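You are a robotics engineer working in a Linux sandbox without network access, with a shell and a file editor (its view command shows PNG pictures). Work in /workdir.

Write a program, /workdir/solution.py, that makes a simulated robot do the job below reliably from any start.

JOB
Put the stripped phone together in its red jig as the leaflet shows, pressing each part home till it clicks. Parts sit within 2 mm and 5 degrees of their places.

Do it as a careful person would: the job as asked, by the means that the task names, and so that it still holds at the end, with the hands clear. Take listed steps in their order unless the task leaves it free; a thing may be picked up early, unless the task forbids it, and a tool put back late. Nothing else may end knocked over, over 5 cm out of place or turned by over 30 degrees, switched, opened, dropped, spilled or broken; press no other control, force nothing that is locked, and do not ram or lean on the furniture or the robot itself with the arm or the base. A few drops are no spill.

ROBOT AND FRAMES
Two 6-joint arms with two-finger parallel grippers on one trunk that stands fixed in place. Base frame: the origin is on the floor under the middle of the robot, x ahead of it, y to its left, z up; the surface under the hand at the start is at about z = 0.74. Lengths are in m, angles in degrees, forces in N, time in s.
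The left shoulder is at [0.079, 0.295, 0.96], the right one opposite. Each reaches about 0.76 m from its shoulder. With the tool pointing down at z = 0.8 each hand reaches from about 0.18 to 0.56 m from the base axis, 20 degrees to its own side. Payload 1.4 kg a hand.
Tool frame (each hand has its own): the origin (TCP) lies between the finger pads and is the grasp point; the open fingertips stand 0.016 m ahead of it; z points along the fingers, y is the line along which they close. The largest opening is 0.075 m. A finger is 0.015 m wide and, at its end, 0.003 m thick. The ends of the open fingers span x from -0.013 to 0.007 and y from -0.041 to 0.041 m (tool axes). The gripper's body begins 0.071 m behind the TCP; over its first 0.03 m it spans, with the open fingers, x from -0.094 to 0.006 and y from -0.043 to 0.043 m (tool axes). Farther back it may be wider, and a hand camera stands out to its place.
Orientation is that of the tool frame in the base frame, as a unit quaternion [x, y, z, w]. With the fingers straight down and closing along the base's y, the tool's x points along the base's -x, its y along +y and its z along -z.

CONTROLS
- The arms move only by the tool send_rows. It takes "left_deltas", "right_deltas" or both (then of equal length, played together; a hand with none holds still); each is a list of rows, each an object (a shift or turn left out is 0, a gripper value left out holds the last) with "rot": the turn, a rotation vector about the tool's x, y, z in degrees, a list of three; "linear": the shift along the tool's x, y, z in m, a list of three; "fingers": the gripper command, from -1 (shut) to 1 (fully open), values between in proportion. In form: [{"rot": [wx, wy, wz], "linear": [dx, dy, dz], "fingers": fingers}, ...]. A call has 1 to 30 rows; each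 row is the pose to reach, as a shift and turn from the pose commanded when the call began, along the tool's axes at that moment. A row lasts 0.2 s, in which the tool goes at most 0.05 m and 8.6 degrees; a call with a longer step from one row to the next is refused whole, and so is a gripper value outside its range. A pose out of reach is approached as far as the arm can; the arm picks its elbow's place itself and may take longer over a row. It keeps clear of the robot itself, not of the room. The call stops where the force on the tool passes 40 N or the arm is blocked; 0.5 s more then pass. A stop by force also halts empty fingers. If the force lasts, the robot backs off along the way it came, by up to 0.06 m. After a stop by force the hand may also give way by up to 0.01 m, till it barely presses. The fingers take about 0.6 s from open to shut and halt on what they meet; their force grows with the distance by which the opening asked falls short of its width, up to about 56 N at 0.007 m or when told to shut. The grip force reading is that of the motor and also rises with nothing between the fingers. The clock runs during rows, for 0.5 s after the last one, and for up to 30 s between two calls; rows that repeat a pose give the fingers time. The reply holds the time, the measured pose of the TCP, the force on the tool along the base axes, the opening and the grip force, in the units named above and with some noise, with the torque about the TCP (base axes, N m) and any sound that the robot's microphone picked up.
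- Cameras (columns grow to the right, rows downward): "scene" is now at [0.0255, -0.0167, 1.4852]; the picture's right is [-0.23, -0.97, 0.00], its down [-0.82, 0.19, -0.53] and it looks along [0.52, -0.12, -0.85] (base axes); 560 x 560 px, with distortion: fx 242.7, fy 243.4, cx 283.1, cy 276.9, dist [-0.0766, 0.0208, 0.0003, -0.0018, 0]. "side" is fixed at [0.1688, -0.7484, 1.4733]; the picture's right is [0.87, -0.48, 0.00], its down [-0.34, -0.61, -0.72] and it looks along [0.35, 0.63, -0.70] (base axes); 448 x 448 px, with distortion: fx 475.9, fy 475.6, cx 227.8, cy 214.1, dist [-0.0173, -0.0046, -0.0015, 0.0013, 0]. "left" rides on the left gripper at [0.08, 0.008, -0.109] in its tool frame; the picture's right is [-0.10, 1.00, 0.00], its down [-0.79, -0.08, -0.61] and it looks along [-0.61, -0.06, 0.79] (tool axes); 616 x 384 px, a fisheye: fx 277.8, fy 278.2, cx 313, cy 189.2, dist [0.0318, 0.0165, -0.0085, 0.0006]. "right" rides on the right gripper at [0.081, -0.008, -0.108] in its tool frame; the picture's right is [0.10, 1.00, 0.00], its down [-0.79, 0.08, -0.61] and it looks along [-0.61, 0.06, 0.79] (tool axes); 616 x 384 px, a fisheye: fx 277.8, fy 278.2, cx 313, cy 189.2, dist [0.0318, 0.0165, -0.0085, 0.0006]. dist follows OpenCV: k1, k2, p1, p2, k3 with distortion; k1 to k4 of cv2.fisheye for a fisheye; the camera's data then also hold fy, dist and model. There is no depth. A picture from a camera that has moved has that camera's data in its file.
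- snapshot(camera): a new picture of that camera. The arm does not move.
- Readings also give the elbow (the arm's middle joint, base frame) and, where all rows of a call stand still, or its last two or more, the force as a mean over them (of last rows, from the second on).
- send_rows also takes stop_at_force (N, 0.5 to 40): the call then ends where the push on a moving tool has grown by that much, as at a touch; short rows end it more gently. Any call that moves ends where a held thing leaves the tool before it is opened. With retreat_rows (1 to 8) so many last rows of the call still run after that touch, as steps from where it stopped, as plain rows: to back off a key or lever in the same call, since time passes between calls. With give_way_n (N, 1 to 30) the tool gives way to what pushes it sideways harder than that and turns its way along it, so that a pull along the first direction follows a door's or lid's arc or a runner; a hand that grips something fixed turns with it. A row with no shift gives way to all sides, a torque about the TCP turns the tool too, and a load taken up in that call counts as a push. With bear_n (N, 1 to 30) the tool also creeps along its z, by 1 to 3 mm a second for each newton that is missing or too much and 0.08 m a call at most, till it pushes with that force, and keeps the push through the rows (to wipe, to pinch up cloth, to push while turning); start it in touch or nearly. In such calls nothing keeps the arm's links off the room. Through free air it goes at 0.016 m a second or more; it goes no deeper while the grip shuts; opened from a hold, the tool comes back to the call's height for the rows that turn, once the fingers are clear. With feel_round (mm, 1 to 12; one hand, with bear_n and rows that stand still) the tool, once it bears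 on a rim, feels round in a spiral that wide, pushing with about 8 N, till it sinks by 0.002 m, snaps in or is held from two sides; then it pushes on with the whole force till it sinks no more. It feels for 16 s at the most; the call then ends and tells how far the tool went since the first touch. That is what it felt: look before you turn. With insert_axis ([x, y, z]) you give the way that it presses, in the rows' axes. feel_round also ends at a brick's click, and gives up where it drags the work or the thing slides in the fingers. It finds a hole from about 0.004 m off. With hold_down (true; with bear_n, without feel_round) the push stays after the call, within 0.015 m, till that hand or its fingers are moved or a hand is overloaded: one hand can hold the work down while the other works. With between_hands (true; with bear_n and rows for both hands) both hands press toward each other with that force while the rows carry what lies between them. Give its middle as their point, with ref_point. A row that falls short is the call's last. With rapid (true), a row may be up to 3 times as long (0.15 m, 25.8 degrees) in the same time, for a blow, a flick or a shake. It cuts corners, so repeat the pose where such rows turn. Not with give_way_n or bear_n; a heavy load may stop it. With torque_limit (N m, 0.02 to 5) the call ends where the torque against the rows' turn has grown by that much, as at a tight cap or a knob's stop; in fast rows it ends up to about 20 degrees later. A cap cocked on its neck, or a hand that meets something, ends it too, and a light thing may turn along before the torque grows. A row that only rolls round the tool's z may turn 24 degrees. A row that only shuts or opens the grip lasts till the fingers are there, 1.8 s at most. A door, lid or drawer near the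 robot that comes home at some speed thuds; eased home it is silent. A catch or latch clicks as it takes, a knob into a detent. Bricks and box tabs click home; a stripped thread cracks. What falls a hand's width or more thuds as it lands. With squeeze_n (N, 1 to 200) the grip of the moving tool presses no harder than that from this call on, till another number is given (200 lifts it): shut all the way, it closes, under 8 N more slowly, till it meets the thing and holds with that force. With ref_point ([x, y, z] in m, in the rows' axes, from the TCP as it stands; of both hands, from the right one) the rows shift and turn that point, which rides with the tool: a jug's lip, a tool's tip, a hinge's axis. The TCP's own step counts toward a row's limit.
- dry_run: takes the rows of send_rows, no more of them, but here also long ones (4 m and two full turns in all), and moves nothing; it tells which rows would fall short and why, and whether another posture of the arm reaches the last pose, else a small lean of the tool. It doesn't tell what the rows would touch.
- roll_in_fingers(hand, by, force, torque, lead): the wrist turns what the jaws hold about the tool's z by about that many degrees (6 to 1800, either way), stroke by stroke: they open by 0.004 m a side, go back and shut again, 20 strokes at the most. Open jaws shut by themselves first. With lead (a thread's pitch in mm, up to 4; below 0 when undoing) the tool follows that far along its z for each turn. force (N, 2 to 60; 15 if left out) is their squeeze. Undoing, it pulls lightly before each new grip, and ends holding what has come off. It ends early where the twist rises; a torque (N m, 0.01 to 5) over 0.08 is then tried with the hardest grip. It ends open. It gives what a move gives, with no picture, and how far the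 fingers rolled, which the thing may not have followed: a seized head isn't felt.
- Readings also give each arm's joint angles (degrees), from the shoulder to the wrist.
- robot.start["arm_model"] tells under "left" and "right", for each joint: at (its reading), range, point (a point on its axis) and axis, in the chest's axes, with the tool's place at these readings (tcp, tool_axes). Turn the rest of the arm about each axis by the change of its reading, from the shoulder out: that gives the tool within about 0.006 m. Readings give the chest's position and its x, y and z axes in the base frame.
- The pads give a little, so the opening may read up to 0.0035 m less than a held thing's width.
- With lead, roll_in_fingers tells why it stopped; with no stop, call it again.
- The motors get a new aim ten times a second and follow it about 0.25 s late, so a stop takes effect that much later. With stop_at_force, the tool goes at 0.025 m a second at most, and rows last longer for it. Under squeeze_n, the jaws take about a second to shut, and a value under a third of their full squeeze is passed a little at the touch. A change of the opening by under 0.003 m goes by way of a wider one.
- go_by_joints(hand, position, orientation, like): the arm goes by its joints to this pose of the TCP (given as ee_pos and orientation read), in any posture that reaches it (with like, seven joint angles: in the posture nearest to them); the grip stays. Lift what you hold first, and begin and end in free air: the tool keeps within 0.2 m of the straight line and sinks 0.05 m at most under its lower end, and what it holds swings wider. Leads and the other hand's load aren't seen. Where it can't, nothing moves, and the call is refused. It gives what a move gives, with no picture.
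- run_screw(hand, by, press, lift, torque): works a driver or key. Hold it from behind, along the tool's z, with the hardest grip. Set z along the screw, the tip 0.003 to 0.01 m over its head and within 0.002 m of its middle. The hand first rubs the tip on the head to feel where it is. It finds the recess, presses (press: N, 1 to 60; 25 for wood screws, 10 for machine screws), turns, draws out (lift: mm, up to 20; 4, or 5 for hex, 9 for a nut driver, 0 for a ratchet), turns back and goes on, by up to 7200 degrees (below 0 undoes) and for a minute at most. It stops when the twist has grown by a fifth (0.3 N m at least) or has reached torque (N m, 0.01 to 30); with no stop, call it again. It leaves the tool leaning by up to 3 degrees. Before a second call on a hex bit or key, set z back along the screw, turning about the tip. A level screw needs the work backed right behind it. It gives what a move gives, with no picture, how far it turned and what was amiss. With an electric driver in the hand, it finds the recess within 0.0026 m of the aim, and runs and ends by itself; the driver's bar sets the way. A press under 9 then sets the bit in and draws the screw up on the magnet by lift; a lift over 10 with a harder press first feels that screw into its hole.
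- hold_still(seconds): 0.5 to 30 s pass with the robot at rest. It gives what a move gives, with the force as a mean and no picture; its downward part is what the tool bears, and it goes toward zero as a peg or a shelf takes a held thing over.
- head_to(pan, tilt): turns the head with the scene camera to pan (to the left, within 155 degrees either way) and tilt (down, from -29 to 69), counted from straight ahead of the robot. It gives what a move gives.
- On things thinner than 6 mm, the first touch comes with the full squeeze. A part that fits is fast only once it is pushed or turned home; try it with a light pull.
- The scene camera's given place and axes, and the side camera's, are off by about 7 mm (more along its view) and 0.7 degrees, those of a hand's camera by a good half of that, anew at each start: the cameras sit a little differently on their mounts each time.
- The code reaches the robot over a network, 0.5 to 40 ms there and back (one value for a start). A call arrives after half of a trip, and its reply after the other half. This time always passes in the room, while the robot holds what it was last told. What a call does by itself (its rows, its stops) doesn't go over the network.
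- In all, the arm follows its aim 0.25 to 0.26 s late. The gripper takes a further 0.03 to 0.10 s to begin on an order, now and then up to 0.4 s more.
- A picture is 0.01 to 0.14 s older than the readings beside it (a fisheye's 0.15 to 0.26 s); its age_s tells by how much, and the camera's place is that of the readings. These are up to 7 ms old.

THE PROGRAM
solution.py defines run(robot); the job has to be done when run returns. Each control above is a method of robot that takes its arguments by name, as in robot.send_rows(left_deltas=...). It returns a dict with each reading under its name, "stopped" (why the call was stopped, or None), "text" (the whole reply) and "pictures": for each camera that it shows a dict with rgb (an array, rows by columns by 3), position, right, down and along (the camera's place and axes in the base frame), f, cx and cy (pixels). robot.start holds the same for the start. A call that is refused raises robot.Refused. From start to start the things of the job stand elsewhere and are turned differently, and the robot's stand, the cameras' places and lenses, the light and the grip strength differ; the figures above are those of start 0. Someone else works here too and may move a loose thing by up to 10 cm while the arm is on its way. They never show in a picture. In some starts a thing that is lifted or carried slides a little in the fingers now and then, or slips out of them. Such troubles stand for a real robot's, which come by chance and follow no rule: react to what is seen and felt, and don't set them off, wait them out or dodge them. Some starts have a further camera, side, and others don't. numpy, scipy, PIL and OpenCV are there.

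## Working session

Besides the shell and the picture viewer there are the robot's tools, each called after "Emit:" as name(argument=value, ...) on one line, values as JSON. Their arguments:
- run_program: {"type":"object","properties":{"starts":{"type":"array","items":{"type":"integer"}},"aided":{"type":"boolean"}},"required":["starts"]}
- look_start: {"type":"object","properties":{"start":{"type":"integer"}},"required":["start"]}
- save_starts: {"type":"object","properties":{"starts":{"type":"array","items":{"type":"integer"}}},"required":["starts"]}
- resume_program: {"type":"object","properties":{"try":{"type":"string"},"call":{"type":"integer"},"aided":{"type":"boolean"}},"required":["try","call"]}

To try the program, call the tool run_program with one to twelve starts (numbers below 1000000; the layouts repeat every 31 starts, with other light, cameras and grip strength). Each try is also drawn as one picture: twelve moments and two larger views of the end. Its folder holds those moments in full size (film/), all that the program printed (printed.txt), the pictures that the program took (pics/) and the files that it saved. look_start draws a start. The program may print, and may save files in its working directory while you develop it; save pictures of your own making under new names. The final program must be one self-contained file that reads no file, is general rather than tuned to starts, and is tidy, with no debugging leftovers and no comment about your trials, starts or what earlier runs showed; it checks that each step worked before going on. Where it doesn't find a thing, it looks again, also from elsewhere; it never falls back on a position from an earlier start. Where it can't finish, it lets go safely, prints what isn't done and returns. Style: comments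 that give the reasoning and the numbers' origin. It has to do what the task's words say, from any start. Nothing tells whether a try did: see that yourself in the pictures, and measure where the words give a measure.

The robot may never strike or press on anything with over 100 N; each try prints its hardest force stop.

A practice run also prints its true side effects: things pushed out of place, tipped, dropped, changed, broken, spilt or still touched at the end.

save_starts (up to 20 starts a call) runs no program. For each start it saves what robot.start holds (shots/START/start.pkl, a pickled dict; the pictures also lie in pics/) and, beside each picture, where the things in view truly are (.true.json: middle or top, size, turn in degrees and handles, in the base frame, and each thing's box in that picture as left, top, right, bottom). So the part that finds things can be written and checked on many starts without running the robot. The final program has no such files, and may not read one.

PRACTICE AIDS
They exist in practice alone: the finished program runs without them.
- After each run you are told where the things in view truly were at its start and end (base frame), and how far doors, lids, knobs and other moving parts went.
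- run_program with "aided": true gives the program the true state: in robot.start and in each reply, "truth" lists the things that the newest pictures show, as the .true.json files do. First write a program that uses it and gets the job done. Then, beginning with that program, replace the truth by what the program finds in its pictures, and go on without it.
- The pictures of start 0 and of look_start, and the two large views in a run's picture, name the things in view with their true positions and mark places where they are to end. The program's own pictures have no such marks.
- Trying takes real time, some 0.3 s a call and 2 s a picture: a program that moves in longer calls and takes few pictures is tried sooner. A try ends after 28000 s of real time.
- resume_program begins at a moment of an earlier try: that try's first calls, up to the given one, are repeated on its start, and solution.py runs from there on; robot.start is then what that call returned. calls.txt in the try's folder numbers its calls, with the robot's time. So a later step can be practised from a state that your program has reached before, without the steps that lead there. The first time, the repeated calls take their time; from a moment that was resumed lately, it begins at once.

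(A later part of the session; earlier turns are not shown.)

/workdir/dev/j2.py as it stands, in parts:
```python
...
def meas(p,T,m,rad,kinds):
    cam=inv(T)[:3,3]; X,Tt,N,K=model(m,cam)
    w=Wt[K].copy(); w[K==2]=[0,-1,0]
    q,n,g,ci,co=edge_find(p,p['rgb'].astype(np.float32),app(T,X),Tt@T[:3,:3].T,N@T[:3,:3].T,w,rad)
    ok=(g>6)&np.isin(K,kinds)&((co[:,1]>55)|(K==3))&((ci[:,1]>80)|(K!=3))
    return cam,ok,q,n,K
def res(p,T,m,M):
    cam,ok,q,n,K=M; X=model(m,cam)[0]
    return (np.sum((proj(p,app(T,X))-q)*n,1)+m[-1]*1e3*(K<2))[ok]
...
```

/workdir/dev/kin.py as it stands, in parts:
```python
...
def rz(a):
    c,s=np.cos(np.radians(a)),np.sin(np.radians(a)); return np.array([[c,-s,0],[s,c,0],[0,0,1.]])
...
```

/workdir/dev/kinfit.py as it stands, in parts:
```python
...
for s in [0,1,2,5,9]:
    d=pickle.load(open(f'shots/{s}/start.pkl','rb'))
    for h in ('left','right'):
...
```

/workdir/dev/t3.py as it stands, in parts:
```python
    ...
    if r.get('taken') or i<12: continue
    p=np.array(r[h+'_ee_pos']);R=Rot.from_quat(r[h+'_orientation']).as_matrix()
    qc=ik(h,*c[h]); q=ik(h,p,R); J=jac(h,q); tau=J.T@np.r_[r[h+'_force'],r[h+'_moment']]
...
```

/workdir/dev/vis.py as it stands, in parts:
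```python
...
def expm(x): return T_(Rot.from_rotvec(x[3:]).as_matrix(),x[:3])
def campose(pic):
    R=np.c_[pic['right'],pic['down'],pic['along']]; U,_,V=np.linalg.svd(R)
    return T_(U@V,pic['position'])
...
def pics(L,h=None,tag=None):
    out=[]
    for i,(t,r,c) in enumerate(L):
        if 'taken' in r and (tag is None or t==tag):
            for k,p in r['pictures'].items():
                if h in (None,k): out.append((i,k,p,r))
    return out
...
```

View /tmp/a.png

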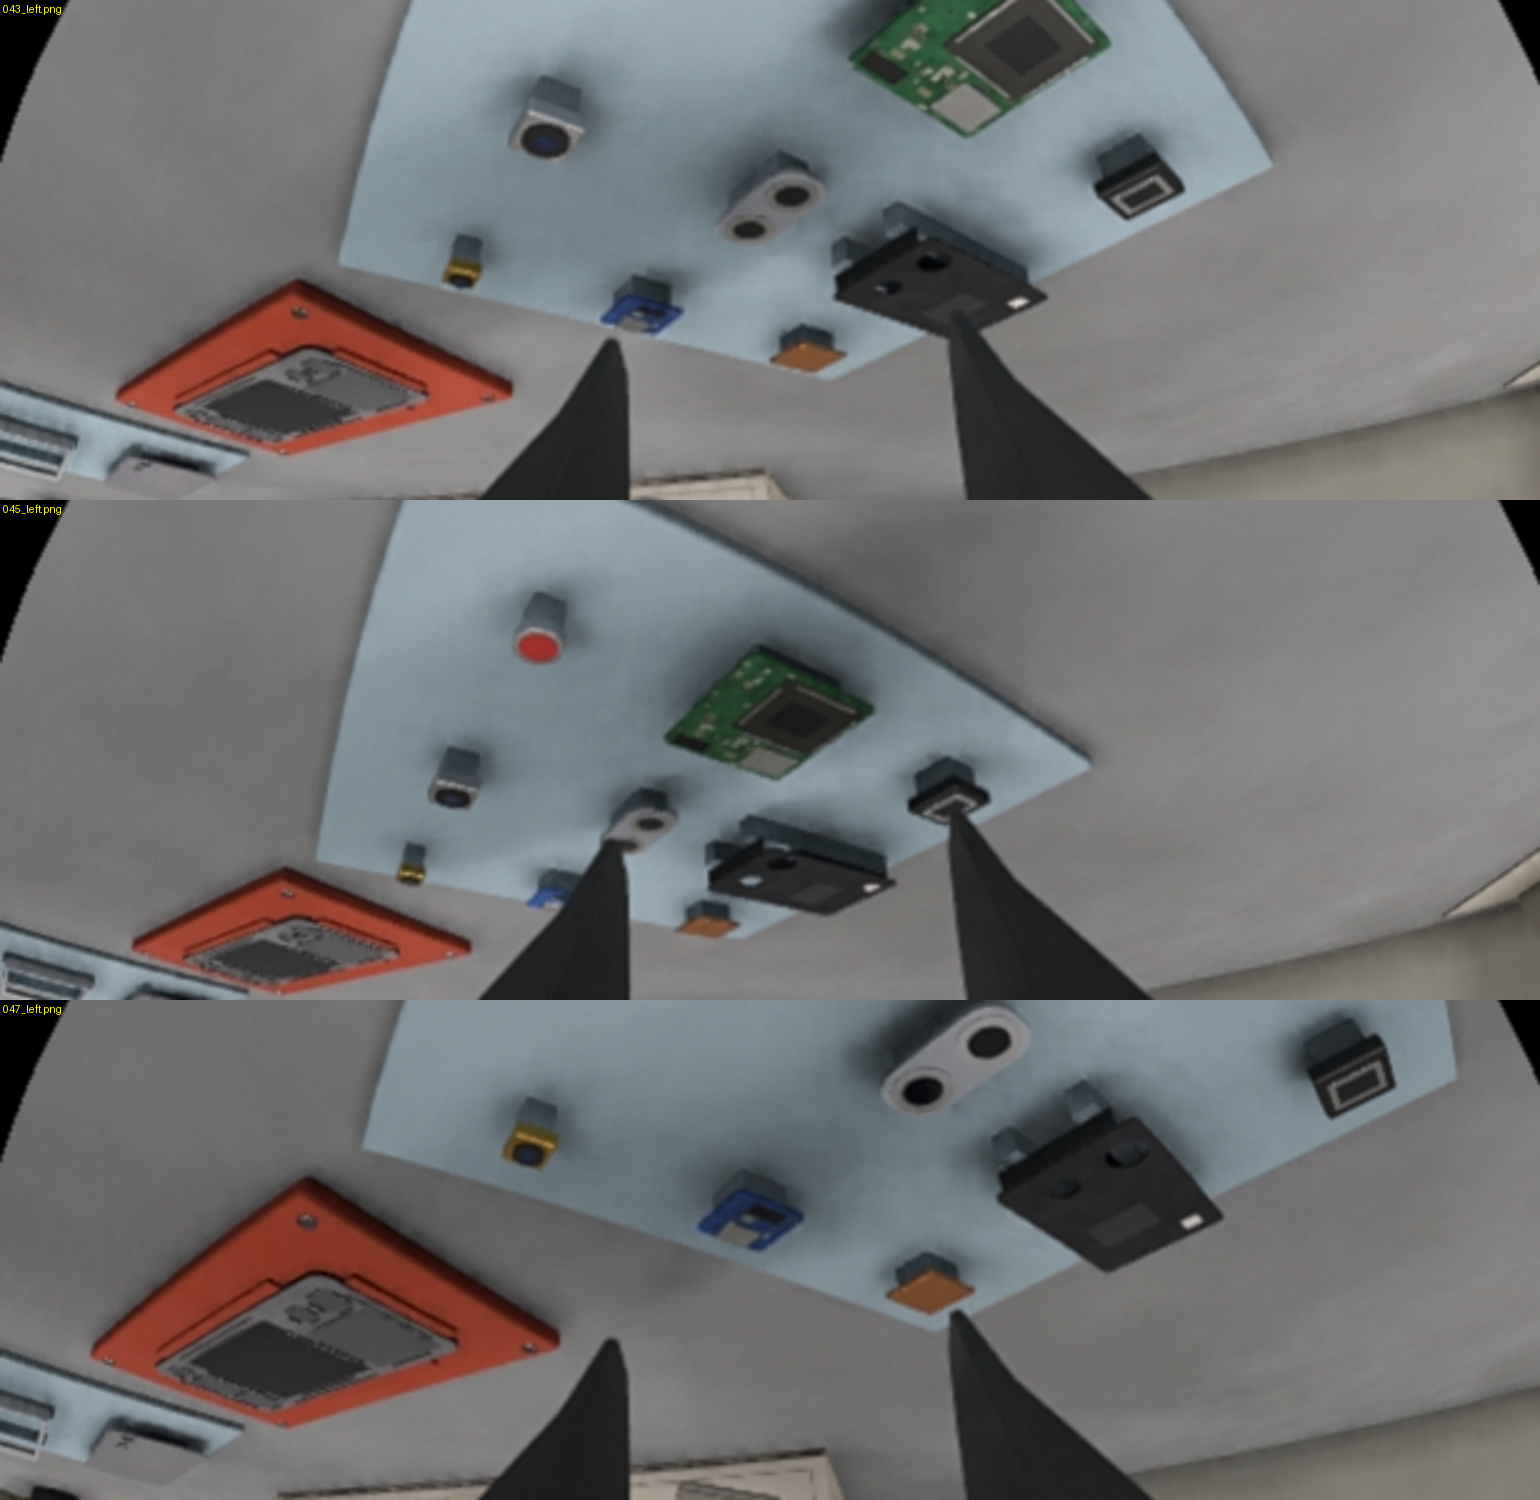

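```bash
cd /workdir; cat > dev/k2.py <<'E'
import sys;sys.path.insert(0,'dev')
from kin import *; from vis import *
import pickle
from scipy.optimize import least_squares
np.set_printoptions(precision=2,suppress=True,linewidth=200)
src=open('dev/j2.py').read()
exec(src[src.index("names="):src.index("Ts=[]")])
mj=np.array([90,52.7,8,82.8,45.4,2.85,9.2,-23.66,41.5,-23.7,23.7,11.25,11,0])*1e-3
Two=T_(rz(-90),[0.478,-0.14,0.74])
def jigfit(p,T,rads=(28,20,10,5,3,2)):
    for rad in rads:
        M=meas(p,T,mj,rad,[0] if rad>5 else [0,1])
        x=least_squares(lambda x:np.r_[res(p,T@expm(x),mj,M),x[:3]*30,x[3:]*10],np.zeros(6),loss='cauchy',f_scale=rad/10).x; T=T@expm(x)
    return T
def reading(r,h): return np.array(r[h+'_ee_pos']),Rot.from_quat(r[h+'_orientation']).as_matrix()
if __name__=='__main__':
    d=pickle.load(open('shots/0/start.pkl','rb'))
    # nominal camera in tool
    for h in ('left','right'):
        Xs=[]
        for s in range(31):
            d=pickle.load(open(f'shots/{s}/start.pkl','rb')); p,R=reading(d,h)
            X=inv(T_(R,p))@campose(d['pictures'][h]); Xs.append(np.r_[X[:3,3]*1e3,Rot.from_matrix(X[:3,:3]).as_rotvec(degrees=True)])
        print(h,np.round(np.mean(Xs,0),3).tolist(),np.std(Xs,0))
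    L=pickle.load(open('runs/006_start0/log.pkl','rb'))
    for i,h,p,r in pics(L,'right'):
        T=jigfit(p,inv(campose(p))@Two)
        C=Two@inv(T); Cn=campose(p); pt,R=reading(r,h); tip=app(inv(Cn),pt+R@[0,0,0.016])
        print(i,L[i-1][0],'read',(pt-[0.478,-0.11,0.787])*1e3,'tip err',(app(C,tip)-app(Cn,tip))*1e3,np.degrees(Rot.from_matrix(C[:3,:3]@Cn[:3,:3].T).as_rotvec()))
E
python3 dev/k2.py
```

```text
left [80.361, 7.694, -109.322, -28.45, -31.354, 91.743] [0.81 0.73 0.29 0.08 0.07 0.06]
right [80.164, -8.006, -109.763, -30.571, -27.74, 81.109] [0.75 0.65 0.26 0.08 0.07 0.08]
13 go read [1.9 3.2 8.4] tip err [ 1.47  0.65 -2.19] [-2.14  2.73 -1.24]
16 ax2-1 read [0.7 2.7 4.6] tip err [ 1.59  0.47 -2.28] [-2.13  2.77 -1.26]
19 ax2-1 read [0.3 2.2 2.6] tip err [ 1.5   0.92 -2.32] [-2.09  2.84 -1.24]
22 ax2-1 read [1.1 2.4 0.7] tip err [ 1.47  0.77 -2.17] [-2.11  2.84 -1.24]
25 ax2+1 read [0.9 2.2 0.7] tip err [ 1.72  0.99 -2.43] [-2.1   2.91 -1.24]
28 ax2+1 read [0.6 2.1 0.7] tip err [ 1.85  0.91 -2.51] [-2.09  2.63 -1.26]
31 ax2+1 read [0.6 1.8 1.1] tip err [ 1.87  1.15 -2.68] [-2.07  2.48 -1.26]
34 ax2+1 read [0.5 1.6 1.3] tip err [ 1.65  0.81 -2.93] [-2.05  2.36 -1.25]
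37 ax2+1 read [-0.6  1.2  1.7] tip err [ 2.03  0.82 -2.78] [-2.07  2.57 -1.25]
40 ax2+1 read [-1.6  0.3  2. ] tip err [ 2.09  0.88 -3.  ] [-2.07  2.72 -1.26]
43 ax2+1 read [-1.2  0.5  4.3] tip err [ 1.94  0.86 -2.9 ] [-2.06  2.64 -1.26]
46 ax2+1 read [-1.   0.3  4.5] tip err [ 1.75  0.79 -3.08] [-2.07  2.59 -1.25]
49 ax2-1 read [-0.7  0.3  4.5] tip err [ 1.66  0.71 -2.88] [-2.09  2.78 -1.24]
52 ax2-1 read [-0.5  0.3  4.3] tip err [ 1.66  0.72 -2.91] [-2.12  2.83 -1.24]
55 ax2-1 read [-0.5  1.   4.3] tip err [ 1.64 -0.06 -2.62] [-2.12  2.76 -1.3 ]
58 ax2-1 read [-0.2  1.5  4. ] tip err [ 1.68 -0.28 -2.57] [-2.13  2.82 -1.35]
61 ax2-1 read [0.2 0.7 2.7] tip err [ 1.45  0.81 -2.47] [-2.13  2.8  -1.24]
64 ax0+1 read [0.  0.8 2.6] tip err [ 1.92  0.75 -2.53] [-2.09  2.83 -1.27]
67 ax0+1 read [2.9 1.6 3.5] tip err [ 2.02  1.07 -2.43] [-1.99  2.74 -1.25]
70 ax0+1 read [5.3 2.4 3.7] tip err [ 1.94  1.17 -2.38] [-2.02  2.62 -1.27]
73 ax0-1 read [3.7 1.5 1.5] tip err [ 1.22  0.82 -2.75] [-2.09  2.72 -1.27]
76 ax0-1 read [1.3 1.  0. ] tip err [ 1.36  0.34 -2.57] [-2.14  2.71 -1.31]
79 ax0-1 read [-1.1 -0.1 -2.5] tip err [ 1.38 -0.08 -2.6 ] [-2.12  2.67 -1.31]
82 ax0-1 read [-5.1 -1.3 -5.5] tip err [ 2.13 -0.48 -2.74] [-2.1   2.76 -1.36]
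85 ax0-1 read [-5.7 -1.  -5.5] tip err [ 2.59 -0.81 -2.85] [-2.11  2.97 -1.43]
88 ax0-1 read [-8.  -1.9 -5.8] tip err [ 2.41 -1.48 -2.73] [-2.09  3.   -1.46]
91 ax1+1 read [-8.3 -1.5 -5.7] tip err [ 2.76 -1.55 -2.53] [-2.04  2.54 -1.48]
94 ax1+1 read [-8.6  0.3 -5.1] tip err [ 3.02 -1.56 -2.7 ] [-2.09  2.88 -1.48]
97 ax1+1 read [-7.3  1.8 -3.8] tip err [ 3.36 -1.59 -2.75] [-2.09  2.87 -1.48]
100 ax1-1 read [-6.8  1.9 -3.7] tip err [ 2.92 -1.5  -2.68] [-2.12  2.85 -1.45]
103 ax1-1 read [-7.5  1.1 -4.1] tip err [ 2.55 -1.24 -2.57] [-2.11  2.51 -1.45]
106 ax1-1 read [-7.8 -0.8 -4.8] tip err [ 1.73  0.27 -2.8 ] [-2.11  2.99 -1.26]
109 ax1-1 read [-9.4 -2.3 -6.3] tip err [ 1.04  0.75 -2.92] [-2.12  2.44 -1.21]
112 ax1-1 read [-9.3 -3.6 -5.6] tip err [ 1.26  0.73 -2.85] [-2.06  2.59 -1.22]
115 ax1-1 read [-8.8 -5.2 -5.7] tip err [ 1.61  0.91 -2.59] [-2.07  2.96 -1.19]
119 wait read [-8.9 -5.9 -5.5] tip err [ 1.48  0.7  -2.81] [-2.05  2.77 -1.22]
```

```bash
cd /workdir; ls; ls dev runs; cat dev/base1.py; cat dev/vis.py; cat dev/mont.py
```

```text
dev
pics
runs
shots
solution.py
start0
tr.py
dev:
base0.py
base1.py
j1.py
j2.py
k2.py
kin.py
kinfit.py
mont.py
r1.py
t1.py
t2.py
t3.py
vis.py

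runs:
003_start4
004_start0
005_start0
006_start0
007_start0
008_start4
import numpy as np
from scipy.spatial.transform import Rotation as Rot
DOWN=np.diag([-1.,1.,-1.])
def rz(a):
    c,s=np.cos(np.radians(a)),np.sin(np.radians(a)); return np.array([[c,-s,0],[s,c,0],[0,0,1.]])
def ry(a):
    c,s=np.cos(np.radians(a)),np.sin(np.radians(a)); return np.array([[c,0,s],[0,1.,0],[-s,0,c]])
def rx(a):
    c,s=np.cos(np.radians(a)),np.sin(np.radians(a)); return np.array([[1.,0,0],[0,c,-s],[0,s,c]])
BASE={'left':np.array([0.06,0.3,0.96]),'right':np.array([0.06,-0.3,0.96])}
A0,L1,L2,L3=0.02,0.264,0.25224,0.074
BEND=13.76
TOOL=np.array([0.044,0,0.1663])
# q = azimuth, shoulder, elbow, wrist pitch, wrist side, roll   (own signs, same for both arms)
def fk(h,q):
    R1=rz(q[0]); p=BASE[h]+R1@[A0,0,0]
    p=p+R1@ry(q[1])@[0,0,L1]
    p=p+R1@ry(q[1]+q[2]-BEND)@[0,0,L2]
    R3=R1@ry(q[1]+q[2]+q[3]); p=p+R3@[0,0,L3]
    R=R3@rx(q[4])@rz(q[5])
    return p+R@TOOL,R
def ik(h,p,R):
    W=p-R@TOOL-BASE[h]
    az=np.degrees(np.arctan2(W[1],W[0])); M=rz(-az)@R; z=M[:,2]
    side=np.degrees(np.arcsin(-z[1])); pitch=np.degrees(np.arctan2(z[0],z[2]))%360
    N=(ry(pitch)@rx(side)).T@M; roll=np.degrees(np.arctan2(N[1,0],N[0,0]))
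    r=np.hypot(W[0],W[1])-A0-L3*np.sin(np.radians(pitch)); zz=W[2]-L3*np.cos(np.radians(pitch))
    d=np.hypot(r,zz); c=(d*d-L1*L1-L2*L2)/(2*L1*L2)
    if abs(c)>1: return None
    e=np.arccos(c); s=np.degrees(np.arctan2(r,zz)-np.arctan2(L2*np.sin(e),L1+L2*np.cos(e))); e=np.degrees(e)+BEND
    return np.array([az,s,e,pitch-s-e,side,roll])
def ok(h,p,R,emin=35):
    q=ik(h,p,R)
    return q is not None and q[2]>=emin and abs(q[3])<86 and abs(q[5])<115 and q[1]<115
def jac(h,q):
    p0,R0=fk(h,q); J=np.zeros((6,6))
    for i in range(6):
        d=np.zeros(6); d[i]=1e-3
        p,R=fk(h,q+d); J[:3,i]=(p-p0)/np.radians(1e-3); J[3:,i]=Rot.from_matrix(R@R0.T).as_rotvec()/np.radians(1e-3)
    return J
import pickle, time
LOG=[]
class Bot:
    def __init__(s,robot):
        s.r=robot; s.last=robot.start
        s.cmd={h:s.pose(h) for h in ('left','right')}
        s.rec('start',robot.start)
    def pose(s,h):
        return np.array(s.last[h+'_ee_pos']),Rot.from_quat(s.last[h+'_orientation']).as_matrix()
    def rec(s,tag,r):
        s.last=r
        LOG.append((tag,{k:v for k,v in r.items()},{h:(s.cmd[h][0].copy(),s.cmd[h][1].copy()) for h in s.cmd}))
        return r
    def go(s,h,p,R=None,fingers=None,v=0.03,w=7,hold=1,tag='go',**kw):
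        p0,R0=s.cmd[h]; p=np.array(p,float)
        if R is None: R=R0
        if not ok(h,p,R,25):
            print('UNREACHABLE',h,p,ik(h,p,R)); return None
        d=R0.T@(p-p0); rv=np.degrees(Rot.from_matrix(R0.T@R).as_rotvec())
        n=int(max(1,np.ceil(np.linalg.norm(d)/v),np.ceil(np.linalg.norm(rv)/w)))
        rows=[dict(linear=list(d*k/n),rot=list(rv*k/n)) for k in list(range(1,n+1))+[n]*hold]
        if fingers is not None:
            for r in rows: r['fingers']=fingers
        r=s.r.send_rows(**{h+'_deltas':rows},**kw)
        s.cmd[h]=(p,R)
        s.rec(tag,r)
        q,Q=s.pose(h)
        ex=[l for l in r['text'].split('\n') if not l.startswith(('left_','right_','chest','head','clock','left joints allow','right joints allow'))]
        print(len(LOG)-1,tag,h,'t',r['clock'],'p',np.round(q*1e3,1),'err',np.round((q-p)*1e3,1),'deg',np.round(np.degrees(Rot.from_matrix(Q@R.T).as_rotvec()),1),'F',r[h+'_force'],'w',r[h+'_grip_width'],r[h+'_grasp_force'],r['stopped'] or '',ex or '')
        if r['stopped'] or 'out of reach' in r['text']: s.cmd[h]=(q,Q)
        return r
    def snap(s,c,tag='snap'):
        r=s.r.snapshot(camera=c)
        r={**s.last,**r}
        return s.rec(tag,r)
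def save():
    pickle.dump(LOG,open('log.pkl','wb'))
import numpy as np, cv2
from scipy.spatial.transform import Rotation as Rot
from scipy.ndimage import map_coordinates
def T_(R,p):
    T=np.eye(4);T[:3,:3]=R;T[:3,3]=p;return T
def inv(T): return T_(T[:3,:3].T,-T[:3,:3].T@T[:3,3])
def app(T,P): return np.asarray(P)@T[:3,:3].T+T[:3,3]
def expm(x): return T_(Rot.from_rotvec(x[3:]).as_matrix(),x[:3])
def campose(pic):
    R=np.c_[pic['right'],pic['down'],pic['along']]; U,_,V=np.linalg.svd(R)
    return T_(U@V,pic['position'])
def proj(pic,P):
    k=pic['dist']; P=np.asarray(P,float)
    if pic['model']=='fisheye':
        r=np.hypot(P[...,0],P[...,1])+1e-12; t=np.arctan2(r,P[...,2]); t2=t*t
        s=t*(1+t2*(k[0]+t2*(k[1]+t2*(k[2]+t2*k[3]))))/r
        x,y=P[...,0]*s,P[...,1]*s
    else:
        a,b=P[...,0]/P[...,2],P[...,1]/P[...,2]; r2=a*a+b*b; s=1+r2*(k[0]+r2*(k[1]+r2*k[4]))
        x=a*s+2*k[2]*a*b+k[3]*(r2+2*a*a); y=b*s+k[2]*(r2+2*b*b)+2*k[3]*a*b
    return np.stack([pic['f']*x+pic['cx'],pic['fy']*y+pic['cy']],-1)
def rays(pic,uv):
    uv=np.asarray(uv,float); x=(uv[...,0]-pic['cx'])/pic['f']; y=(uv[...,1]-pic['cy'])/pic['fy']; k=pic['dist']
    d=np.hypot(x,y)+1e-12; t=d.copy()
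    for _ in range(8):
        t2=t*t; t=d/(1+t2*(k[0]+t2*(k[1]+t2*(k[2]+t2*k[3]))))
    return np.stack([np.sin(t)*x/d,np.sin(t)*y/d,np.cos(t)],-1)
def ortho(pic,Tco,x0,x1,y0,y1,z,res):
    # picture of plane z of object frame; columns = x, rows = -y
    X,Y=np.meshgrid(np.arange(x0,x1,res),np.arange(y1,y0,-res))
    uv=proj(pic,app(Tco,np.stack([X,Y,np.full_like(X,z)],-1))).astype(np.float32)
    return cv2.remap(pic['rgb'],uv[...,0],uv[...,1],cv2.INTER_CUBIC)
def samp(F,uv):
    uv=uv.astype(np.float32); sh=uv.shape[:-1]
    uv=uv.reshape(-1,1,2) if uv.ndim==2 else uv
    o=cv2.remap(F,uv[...,0],uv[...,1],cv2.INTER_LINEAR,borderMode=cv2.BORDER_CONSTANT,borderValue=(np.nan,)*4)
    return o.reshape(sh+F.shape[2:])
def pics(L,h=None,tag=None):
    out=[]
    for i,(t,r,c) in enumerate(L):
        if 'taken' in r and (tag is None or t==tag):
            for k,p in r['pictures'].items():
                if h in (None,k): out.append((i,k,p,r))
    return out
from scipy.ndimage import gaussian_filter1d
def seg(a,b,n_out,step):
    a,b=np.array(a,float),np.array(b,float); n=max(2,int(np.linalg.norm(b-a)/step)); t=(np.arange(n)+.5)/n
    return a+t[:,None]*(b-a),np.tile((b-a)/np.linalg.norm(b-a),(n,1)),np.tile(np.array(n_out,float),(n,1))
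def edge_find(pic,img,Pc,Tc,Nc,w,rad):
    """offset of the strongest fall of feature w.rgb along the outward normal"""
    uv=proj(pic,Pc); t=proj(pic,Pc+1e-4*Tc)-uv; t/=np.linalg.norm(t,axis=1,keepdims=True)+1e-12
    n=np.c_[t[:,1],-t[:,0]]; n*=np.sign(np.sum(n*(proj(pic,Pc+1e-4*Nc)-uv),1))[:,None]
    s=np.arange(-rad-3,rad+3.01,0.5)
    prof=sum(samp(img,uv[:,None]+s[None,:,None]*n[:,None]+k*t[:,None]) for k in (-1,0,1))/3
    f=np.einsum('nsc,nc->ns',prof,np.broadcast_to(w,(len(uv),3)))
    bad=np.isnan(f).any(1); f=np.nan_to_num(f)
    g=-gaussian_filter1d(f,1.6,axis=1,order=1)*2
    k=np.argmax(g[:,6:-6],1)+6; i=np.arange(len(uv))
    a,b,c=g[i,k-1],g[i,k],g[i,k+1]; den=a-2*b+c
    off=s[k]+0.5*np.clip(0.5*(a-c)/np.where(den<0,den,-1e9),-1,1)
    good=~bad&(b>=a)&(b>=c)
    return uv+off[:,None]*n,n,np.where(good,b,0),prof[i,k-5],prof[i,k+5]
import sys
from PIL import Image, ImageDraw
# mont.py out scale cols files... ; a file may carry :x0,y0,x1,y1
out=sys.argv[1]; sc=float(sys.argv[2]); cols=int(sys.argv[3]); ims=[]
for f in sys.argv[4:]:
    n,_,c=f.partition(':'); im=Image.open(n).convert('RGB')
    if c: im=im.crop(tuple(map(int,c.split(','))))
    im=im.resize((int(im.width*sc),int(im.height*sc)),Image.BICUBIC)
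    ImageDraw.Draw(im).text((3,3),n.split('/')[-1],fill=(255,255,0)); ims.append(im)
w=max(i.width for i in ims);h=max(i.height for i in ims)
W=Image.new('RGB',(w*cols,h*((len(ims)+cols-1)//cols)))
for k,im in enumerate(ims): W.paste(im,((k%cols)*w,(k//cols)*h))
W.save(out)
```

```bash
cd /workdir; cat solution.py | tail -70; cat tr.py; python3 tr.py | head -50
```

```text
    return q is not None and q[2]>=emin and abs(q[3])<86 and abs(q[5])<115 and q[1]<115
def jac(h,q):
    p0,R0=fk(h,q); J=np.zeros((6,6))
    for i in range(6):
        d=np.zeros(6); d[i]=1e-3
        p,R=fk(h,q+d); J[:3,i]=(p-p0)/np.radians(1e-3); J[3:,i]=Rot.from_matrix(R@R0.T).as_rotvec()/np.radians(1e-3)
    return J
import pickle, time
LOG=[]
class Bot:
    def __init__(s,robot):
        s.r=robot; s.last=robot.start
        s.cmd={h:s.pose(h) for h in ('left','right')}
        s.rec('start',robot.start)
    def pose(s,h):
        return np.array(s.last[h+'_ee_pos']),Rot.from_quat(s.last[h+'_orientation']).as_matrix()
    def rec(s,tag,r):
        s.last=r
        LOG.append((tag,{k:v for k,v in r.items()},{h:(s.cmd[h][0].copy(),s.cmd[h][1].copy()) for h in s.cmd}))
        return r
    def go(s,h,p,R=None,fingers=None,v=0.03,w=7,hold=1,tag='go',**kw):
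        p0,R0=s.cmd[h]; p=np.array(p,float)
        if R is None: R=R0
        if not ok(h,p,R,25):
            print('UNREACHABLE',h,p,ik(h,p,R)); return None
        d=R0.T@(p-p0); rv=np.degrees(Rot.from_matrix(R0.T@R).as_rotvec())
        n=int(max(1,np.ceil(np.linalg.norm(d)/v),np.ceil(np.linalg.norm(rv)/w)))
        rows=[dict(linear=list(d*k/n),rot=list(rv*k/n)) for k in list(range(1,n+1))+[n]*hold]
        if fingers is not None:
            for r in rows: r['fingers']=fingers
        r=s.r.send_rows(**{h+'_deltas':rows},**kw)
        s.cmd[h]=(p,R)
        s.rec(tag,r)
        q,Q=s.pose(h)
        ex=[l for l in r['text'].split('\n') if not l.startswith(('left_','right_','chest','head','clock','left joints allow','right joints allow'))]
        print(len(LOG)-1,tag,h,'t',r['clock'],'p',np.round(q*1e3,1),'err',np.round((q-p)*1e3,1),'deg',np.round(np.degrees(Rot.from_matrix(Q@R.T).as_rotvec()),1),'F',r[h+'_force'],'w',r[h+'_grip_width'],r[h+'_grasp_force'],r['stopped'] or '',ex or '')
        if r['stopped'] or 'out of reach' in r['text']: s.cmd[h]=(q,Q)
        return r
    def snap(s,c,tag='snap'):
        r=s.r.snapshot(camera=c)
        r={**s.last,**r}
        return s.rec(tag,r)
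def save():
    pickle.dump(LOG,open('log.pkl','wb'))
def run(robot):
    b=Bot(robot)
    try:
        T={t['name']:t for t in robot.start['truth']}
        s=np.array([0.46,0.102,0.753]); Rs=rz(30)
        b.go('right',[0.35,-0.3,0.9],DOWN)
        b.go('left',s+[0,0,0.1],DOWN)
        for yaw,offs in [(30,[(-0.03,0.0),(0.03,0),(0.06,0.04),(0.0,0.06),(-0.0,-0.05),(0.08,0.02)]),(-60,[(0,0),(-0.06,0),(0.06,0),(0.06,-0.06),(0,-0.06),(-0.06,-0.06)]),(-120,[(0,0),(-0.06,0),(-0.06,-0.06),(0,0.06),(0.05,0.05)])]:
            for o in offs:
                if b.go('left',s+Rs@[o[0],o[1],0.04],rz(yaw)@DOWN): b.snap('left','small')
        # low side looks at the parts
        b.go('left',s+[0,0,0.06],rz(-30)@DOWN)
        for o in [(-0.03,0),(0.0,0.0),(0.0,0.06),(0,-0.06)]:
            if b.go('left',s+Rs@[o[0],o[1],0.035],rz(-15)@ry(-30)@DOWN): b.snap('left','small')
        b.go('left',[0.3,0.3,0.9],DOWN)
        s=np.array([0.412,-0.392,0.753]); Rs=rz(9)
        b.go('right',s+[0,0,0.1],DOWN)
        for yaw,offs in [(9,[(-0.05,0.05),(-0.05,-0.06),(0.03,0),(0.07,0.0),(0,0.04),(0,-0.04)]),(80,[(-0.09,0),(-0.09,0.08),(0,0),(0,0.07),(0.09,0),(0.09,0.06)]),(-81,[(0.09,0),(0.09,-0.06),(0,0),(0,-0.06),(-0.09,0),(-0.09,-0.08)])]:
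            for o in offs:
                if b.go('right',s+Rs@[o[0],o[1],0.04],rz(yaw)@DOWN): b.snap('right','large')
        b.go('right',s+[0,0,0.06],rz(0)@DOWN)
        for o in [(-0.06,0),(0.0,0.0),(0.09,0.0)]:
            if b.go('right',s+Rs@[o[0],o[1],0.035],rz(9)@ry(-32)@DOWN): b.snap('right','large')
        b.go('right',s+[0,0,0.1],DOWN)
    finally:
        save()
import json,glob,sys
for s in range(31):
    T={}
    for f in glob.glob(f'shots/{s}/pics/*.true.json'):
        for t in json.load(open(f))['things']: T[t['name']]=t
    print('---',s)
    if s<3:
        for k,t in sorted(T.items()): print(f"{k:24s}",t['centre'],t['size'],t['yaw'],t['foot_top_z'])
    else:
        for k in ['bare chassis','small parts rest','silver inner frame','grey back panel','white phone battery','orange flex strip']:
            if k in T:
                t=T[k];print(f"{k[:10]}",t['centre'],t['yaw'],end=' | ')
        print(len(T), [k for k in T if k not in ['main camera','macro camera','green main board','copper shield','blue charging board','black loudspeaker','white phone battery','orange flex strip','black board cover','silver inner frame','grey back panel','twin lens bezel','small parts rest','bare chassis']])
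--- 0
bare chassis             [0.478, -0.14, 0.75] [0.136, 0.062, 0.004] -90.0 [0.748, 0.752]
black board cover        [0.553, 0.111, 0.756] [0.037, 0.055, 0.006] -92.0 [0.753, 0.759]
black loudspeaker        [0.557, 0.173, 0.755] [0.018, 0.017, 0.004] -92.0 [0.753, 0.757]
blue charging board      [0.489, 0.051, 0.754] [0.018, 0.019, 0.003] -92.0 [0.753, 0.756]
copper shield            [0.553, 0.049, 0.754] [0.018, 0.02, 0.002] -92.0 [0.753, 0.755]
green main board         [0.493, 0.175, 0.755] [0.036, 0.034, 0.003] -92.0 [0.753, 0.756]
grey back panel          [0.612, -0.4, 0.754] [0.136, 0.062, 0.002] -83.0 [0.753, 0.755]
macro camera             [0.435, 0.053, 0.755] [0.009, 0.009, 0.005] -92.0 [0.753, 0.758]
main camera              [0.437, 0.115, 0.755] [0.012, 0.012, 0.005] -92.0 [0.753, 0.758]
orange flex strip        [0.436, -0.475, 0.754] [0.083, 0.009, 0.002] -83.0 [0.753, 0.755]
orange plug              [0.379, 0.523, 0.745] [0.011, 0.011, 0.046] -90.0 [0.74, 0.751]
silver inner frame       [0.517, -0.411, 0.756] [0.136, 0.062, 0.007] -83.0 [0.753, 0.759]
small parts rest         [0.499, 0.113, 0.746] [0.184, 0.19, 0.013] -92.0 [0.74, 0.753]
twin lens bezel          [0.491, 0.113, 0.754] [0.03, 0.015, 0.002] -92.0 [0.753, 0.755]
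white phone battery      [0.424, -0.37, 0.755] [0.066, 0.048, 0.004] -83.0 [0.753, 0.757]
--- 1
bare chassis             [0.478, -0.09, 0.75] [0.136, 0.062, 0.004] -90.0 [0.748, 0.752]
black board cover        [0.48, 0.153, 0.756] [0.037, 0.055, 0.006] -111.0 [0.753, 0.759]
black loudspeaker        [0.505, 0.21, 0.755] [0.018, 0.017, 0.004] -111.0 [0.753, 0.757]
blue charging board      [0.4, 0.117, 0.754] [0.018, 0.019, 0.003] -111.0 [0.753, 0.756]
copper shield            [0.46, 0.094, 0.754] [0.018, 0.02, 0.002] -111.0 [0.753, 0.755]
green main board         [0.445, 0.233, 0.755] [0.036, 0.034, 0.003] -111.0 [0.753, 0.756]
grey back panel          [0.562, -0.333, 0.754] [0.136, 0.062, 0.002] -102.0 [0.753, 0.755]
macro camera             [0.35, 0.137, 0.755] [0.009, 0.009, 0.005] -111.0 [0.753, 0.758]
main camera              [0.372, 0.195, 0.755] [0.012, 0.012, 0.005] -111.0 [0.753, 0.758]
orange flex strip        [0.371, -0.349, 0.754] [0.083, 0.009, 0.002] -102.0 [0.753, 0.755]
orange plug              [0.379, 0.573, 0.745] [0.011, 0.011, 0.046] -90.0 [0.74, 0.751]
silver inner frame       [0.468, -0.314, 0.756] [0.136, 0.062, 0.007] -102.0 [0.753, 0.759]
small parts rest         [0.43, 0.172, 0.746] [0.184, 0.19, 0.013] -111.0 [0.74, 0.753]
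twin lens bezel          [0.423, 0.175, 0.754] [0.03, 0.015, 0.002] -111.0 [0.753, 0.755]
vibration motor          [0.395, 0.253, 0.755] [0.01, 0.01, 0.003] -111.0 [0.753, 0.756]
white phone battery      [0.393, -0.245, 0.755] [0.066, 0.048, 0.004] -102.0 [0.753, 0.757]
--- 2
black board cover        [0.588, 0.113, 0.756] [0.037, 0.055, 0.006] -57.0 [0.753, 0.759]
black loudspeaker        [0.556, 0.166, 0.755] [0.018, 0.017, 0.004] -57.0 [0.753, 0.757]
blue charging board      [0.569, 0.027, 0.754] [0.018, 0.019, 0.003] -57.0 [0.753, 0.756]
copper shield            [0.623, 0.061, 0.754] [0.018, 0.02, 0.002] -57.0 [0.753, 0.755]
green main board         [0.502, 0.132, 0.755] [0.036, 0.034, 0.003] -57.0 [0.753, 0.756]
grey back panel          [0.586, -0.515, 0.754] [0.136, 0.062, 0.002] -111.0 [0.753, 0.755]
large parts rest         [0.501, -0.482, 0.746] [0.204, 0.262, 0.013] -111.0 [0.74, 0.753]
macro camera             [0.524, -0.002, 0.755] [0.009, 0.009, 0.005] -57.0 [0.753, 0.758]
main camera              [0.49, 0.05, 0.755] [0.012, 0.012, 0.005] -57.0 [0.753, 0.758]
orange flex strip        [0.395, -0.499, 0.754] [0.083, 0.009, 0.002] -111.0 [0.753, 0.755]
orange plug              [0.429, 0.473, 0.745] [0.011, 0.011, 0.046] -90.0 [0.74, 0.751]
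silver inner frame       [0.497, -0.481, 0.756] [0.136, 0.062, 0.007] -111.0 [0.753, 0.759]
small parts rest         [0.543, 0.084, 0.746] [0.184, 0.19, 0.013] -57.0 [0.74, 0.753]
twin lens bezel          [0.536, 0.079, 0.754] [0.03, 0.015, 0.002] -57.0 [0.753, 0.755]
vibration motor          [0.457, 0.102, 0.755] [0.01, 0.01, 0.003] -57.0 [0.753, 0.756]
white phone battery      [0.434, -0.4, 0.755] [0.066, 0.048, 0.004] -111.0 [0.753, 0.757]Exception ignored on flushing sys.stdout:
BrokenPipeError: [Errno 32] Broken pipe
```

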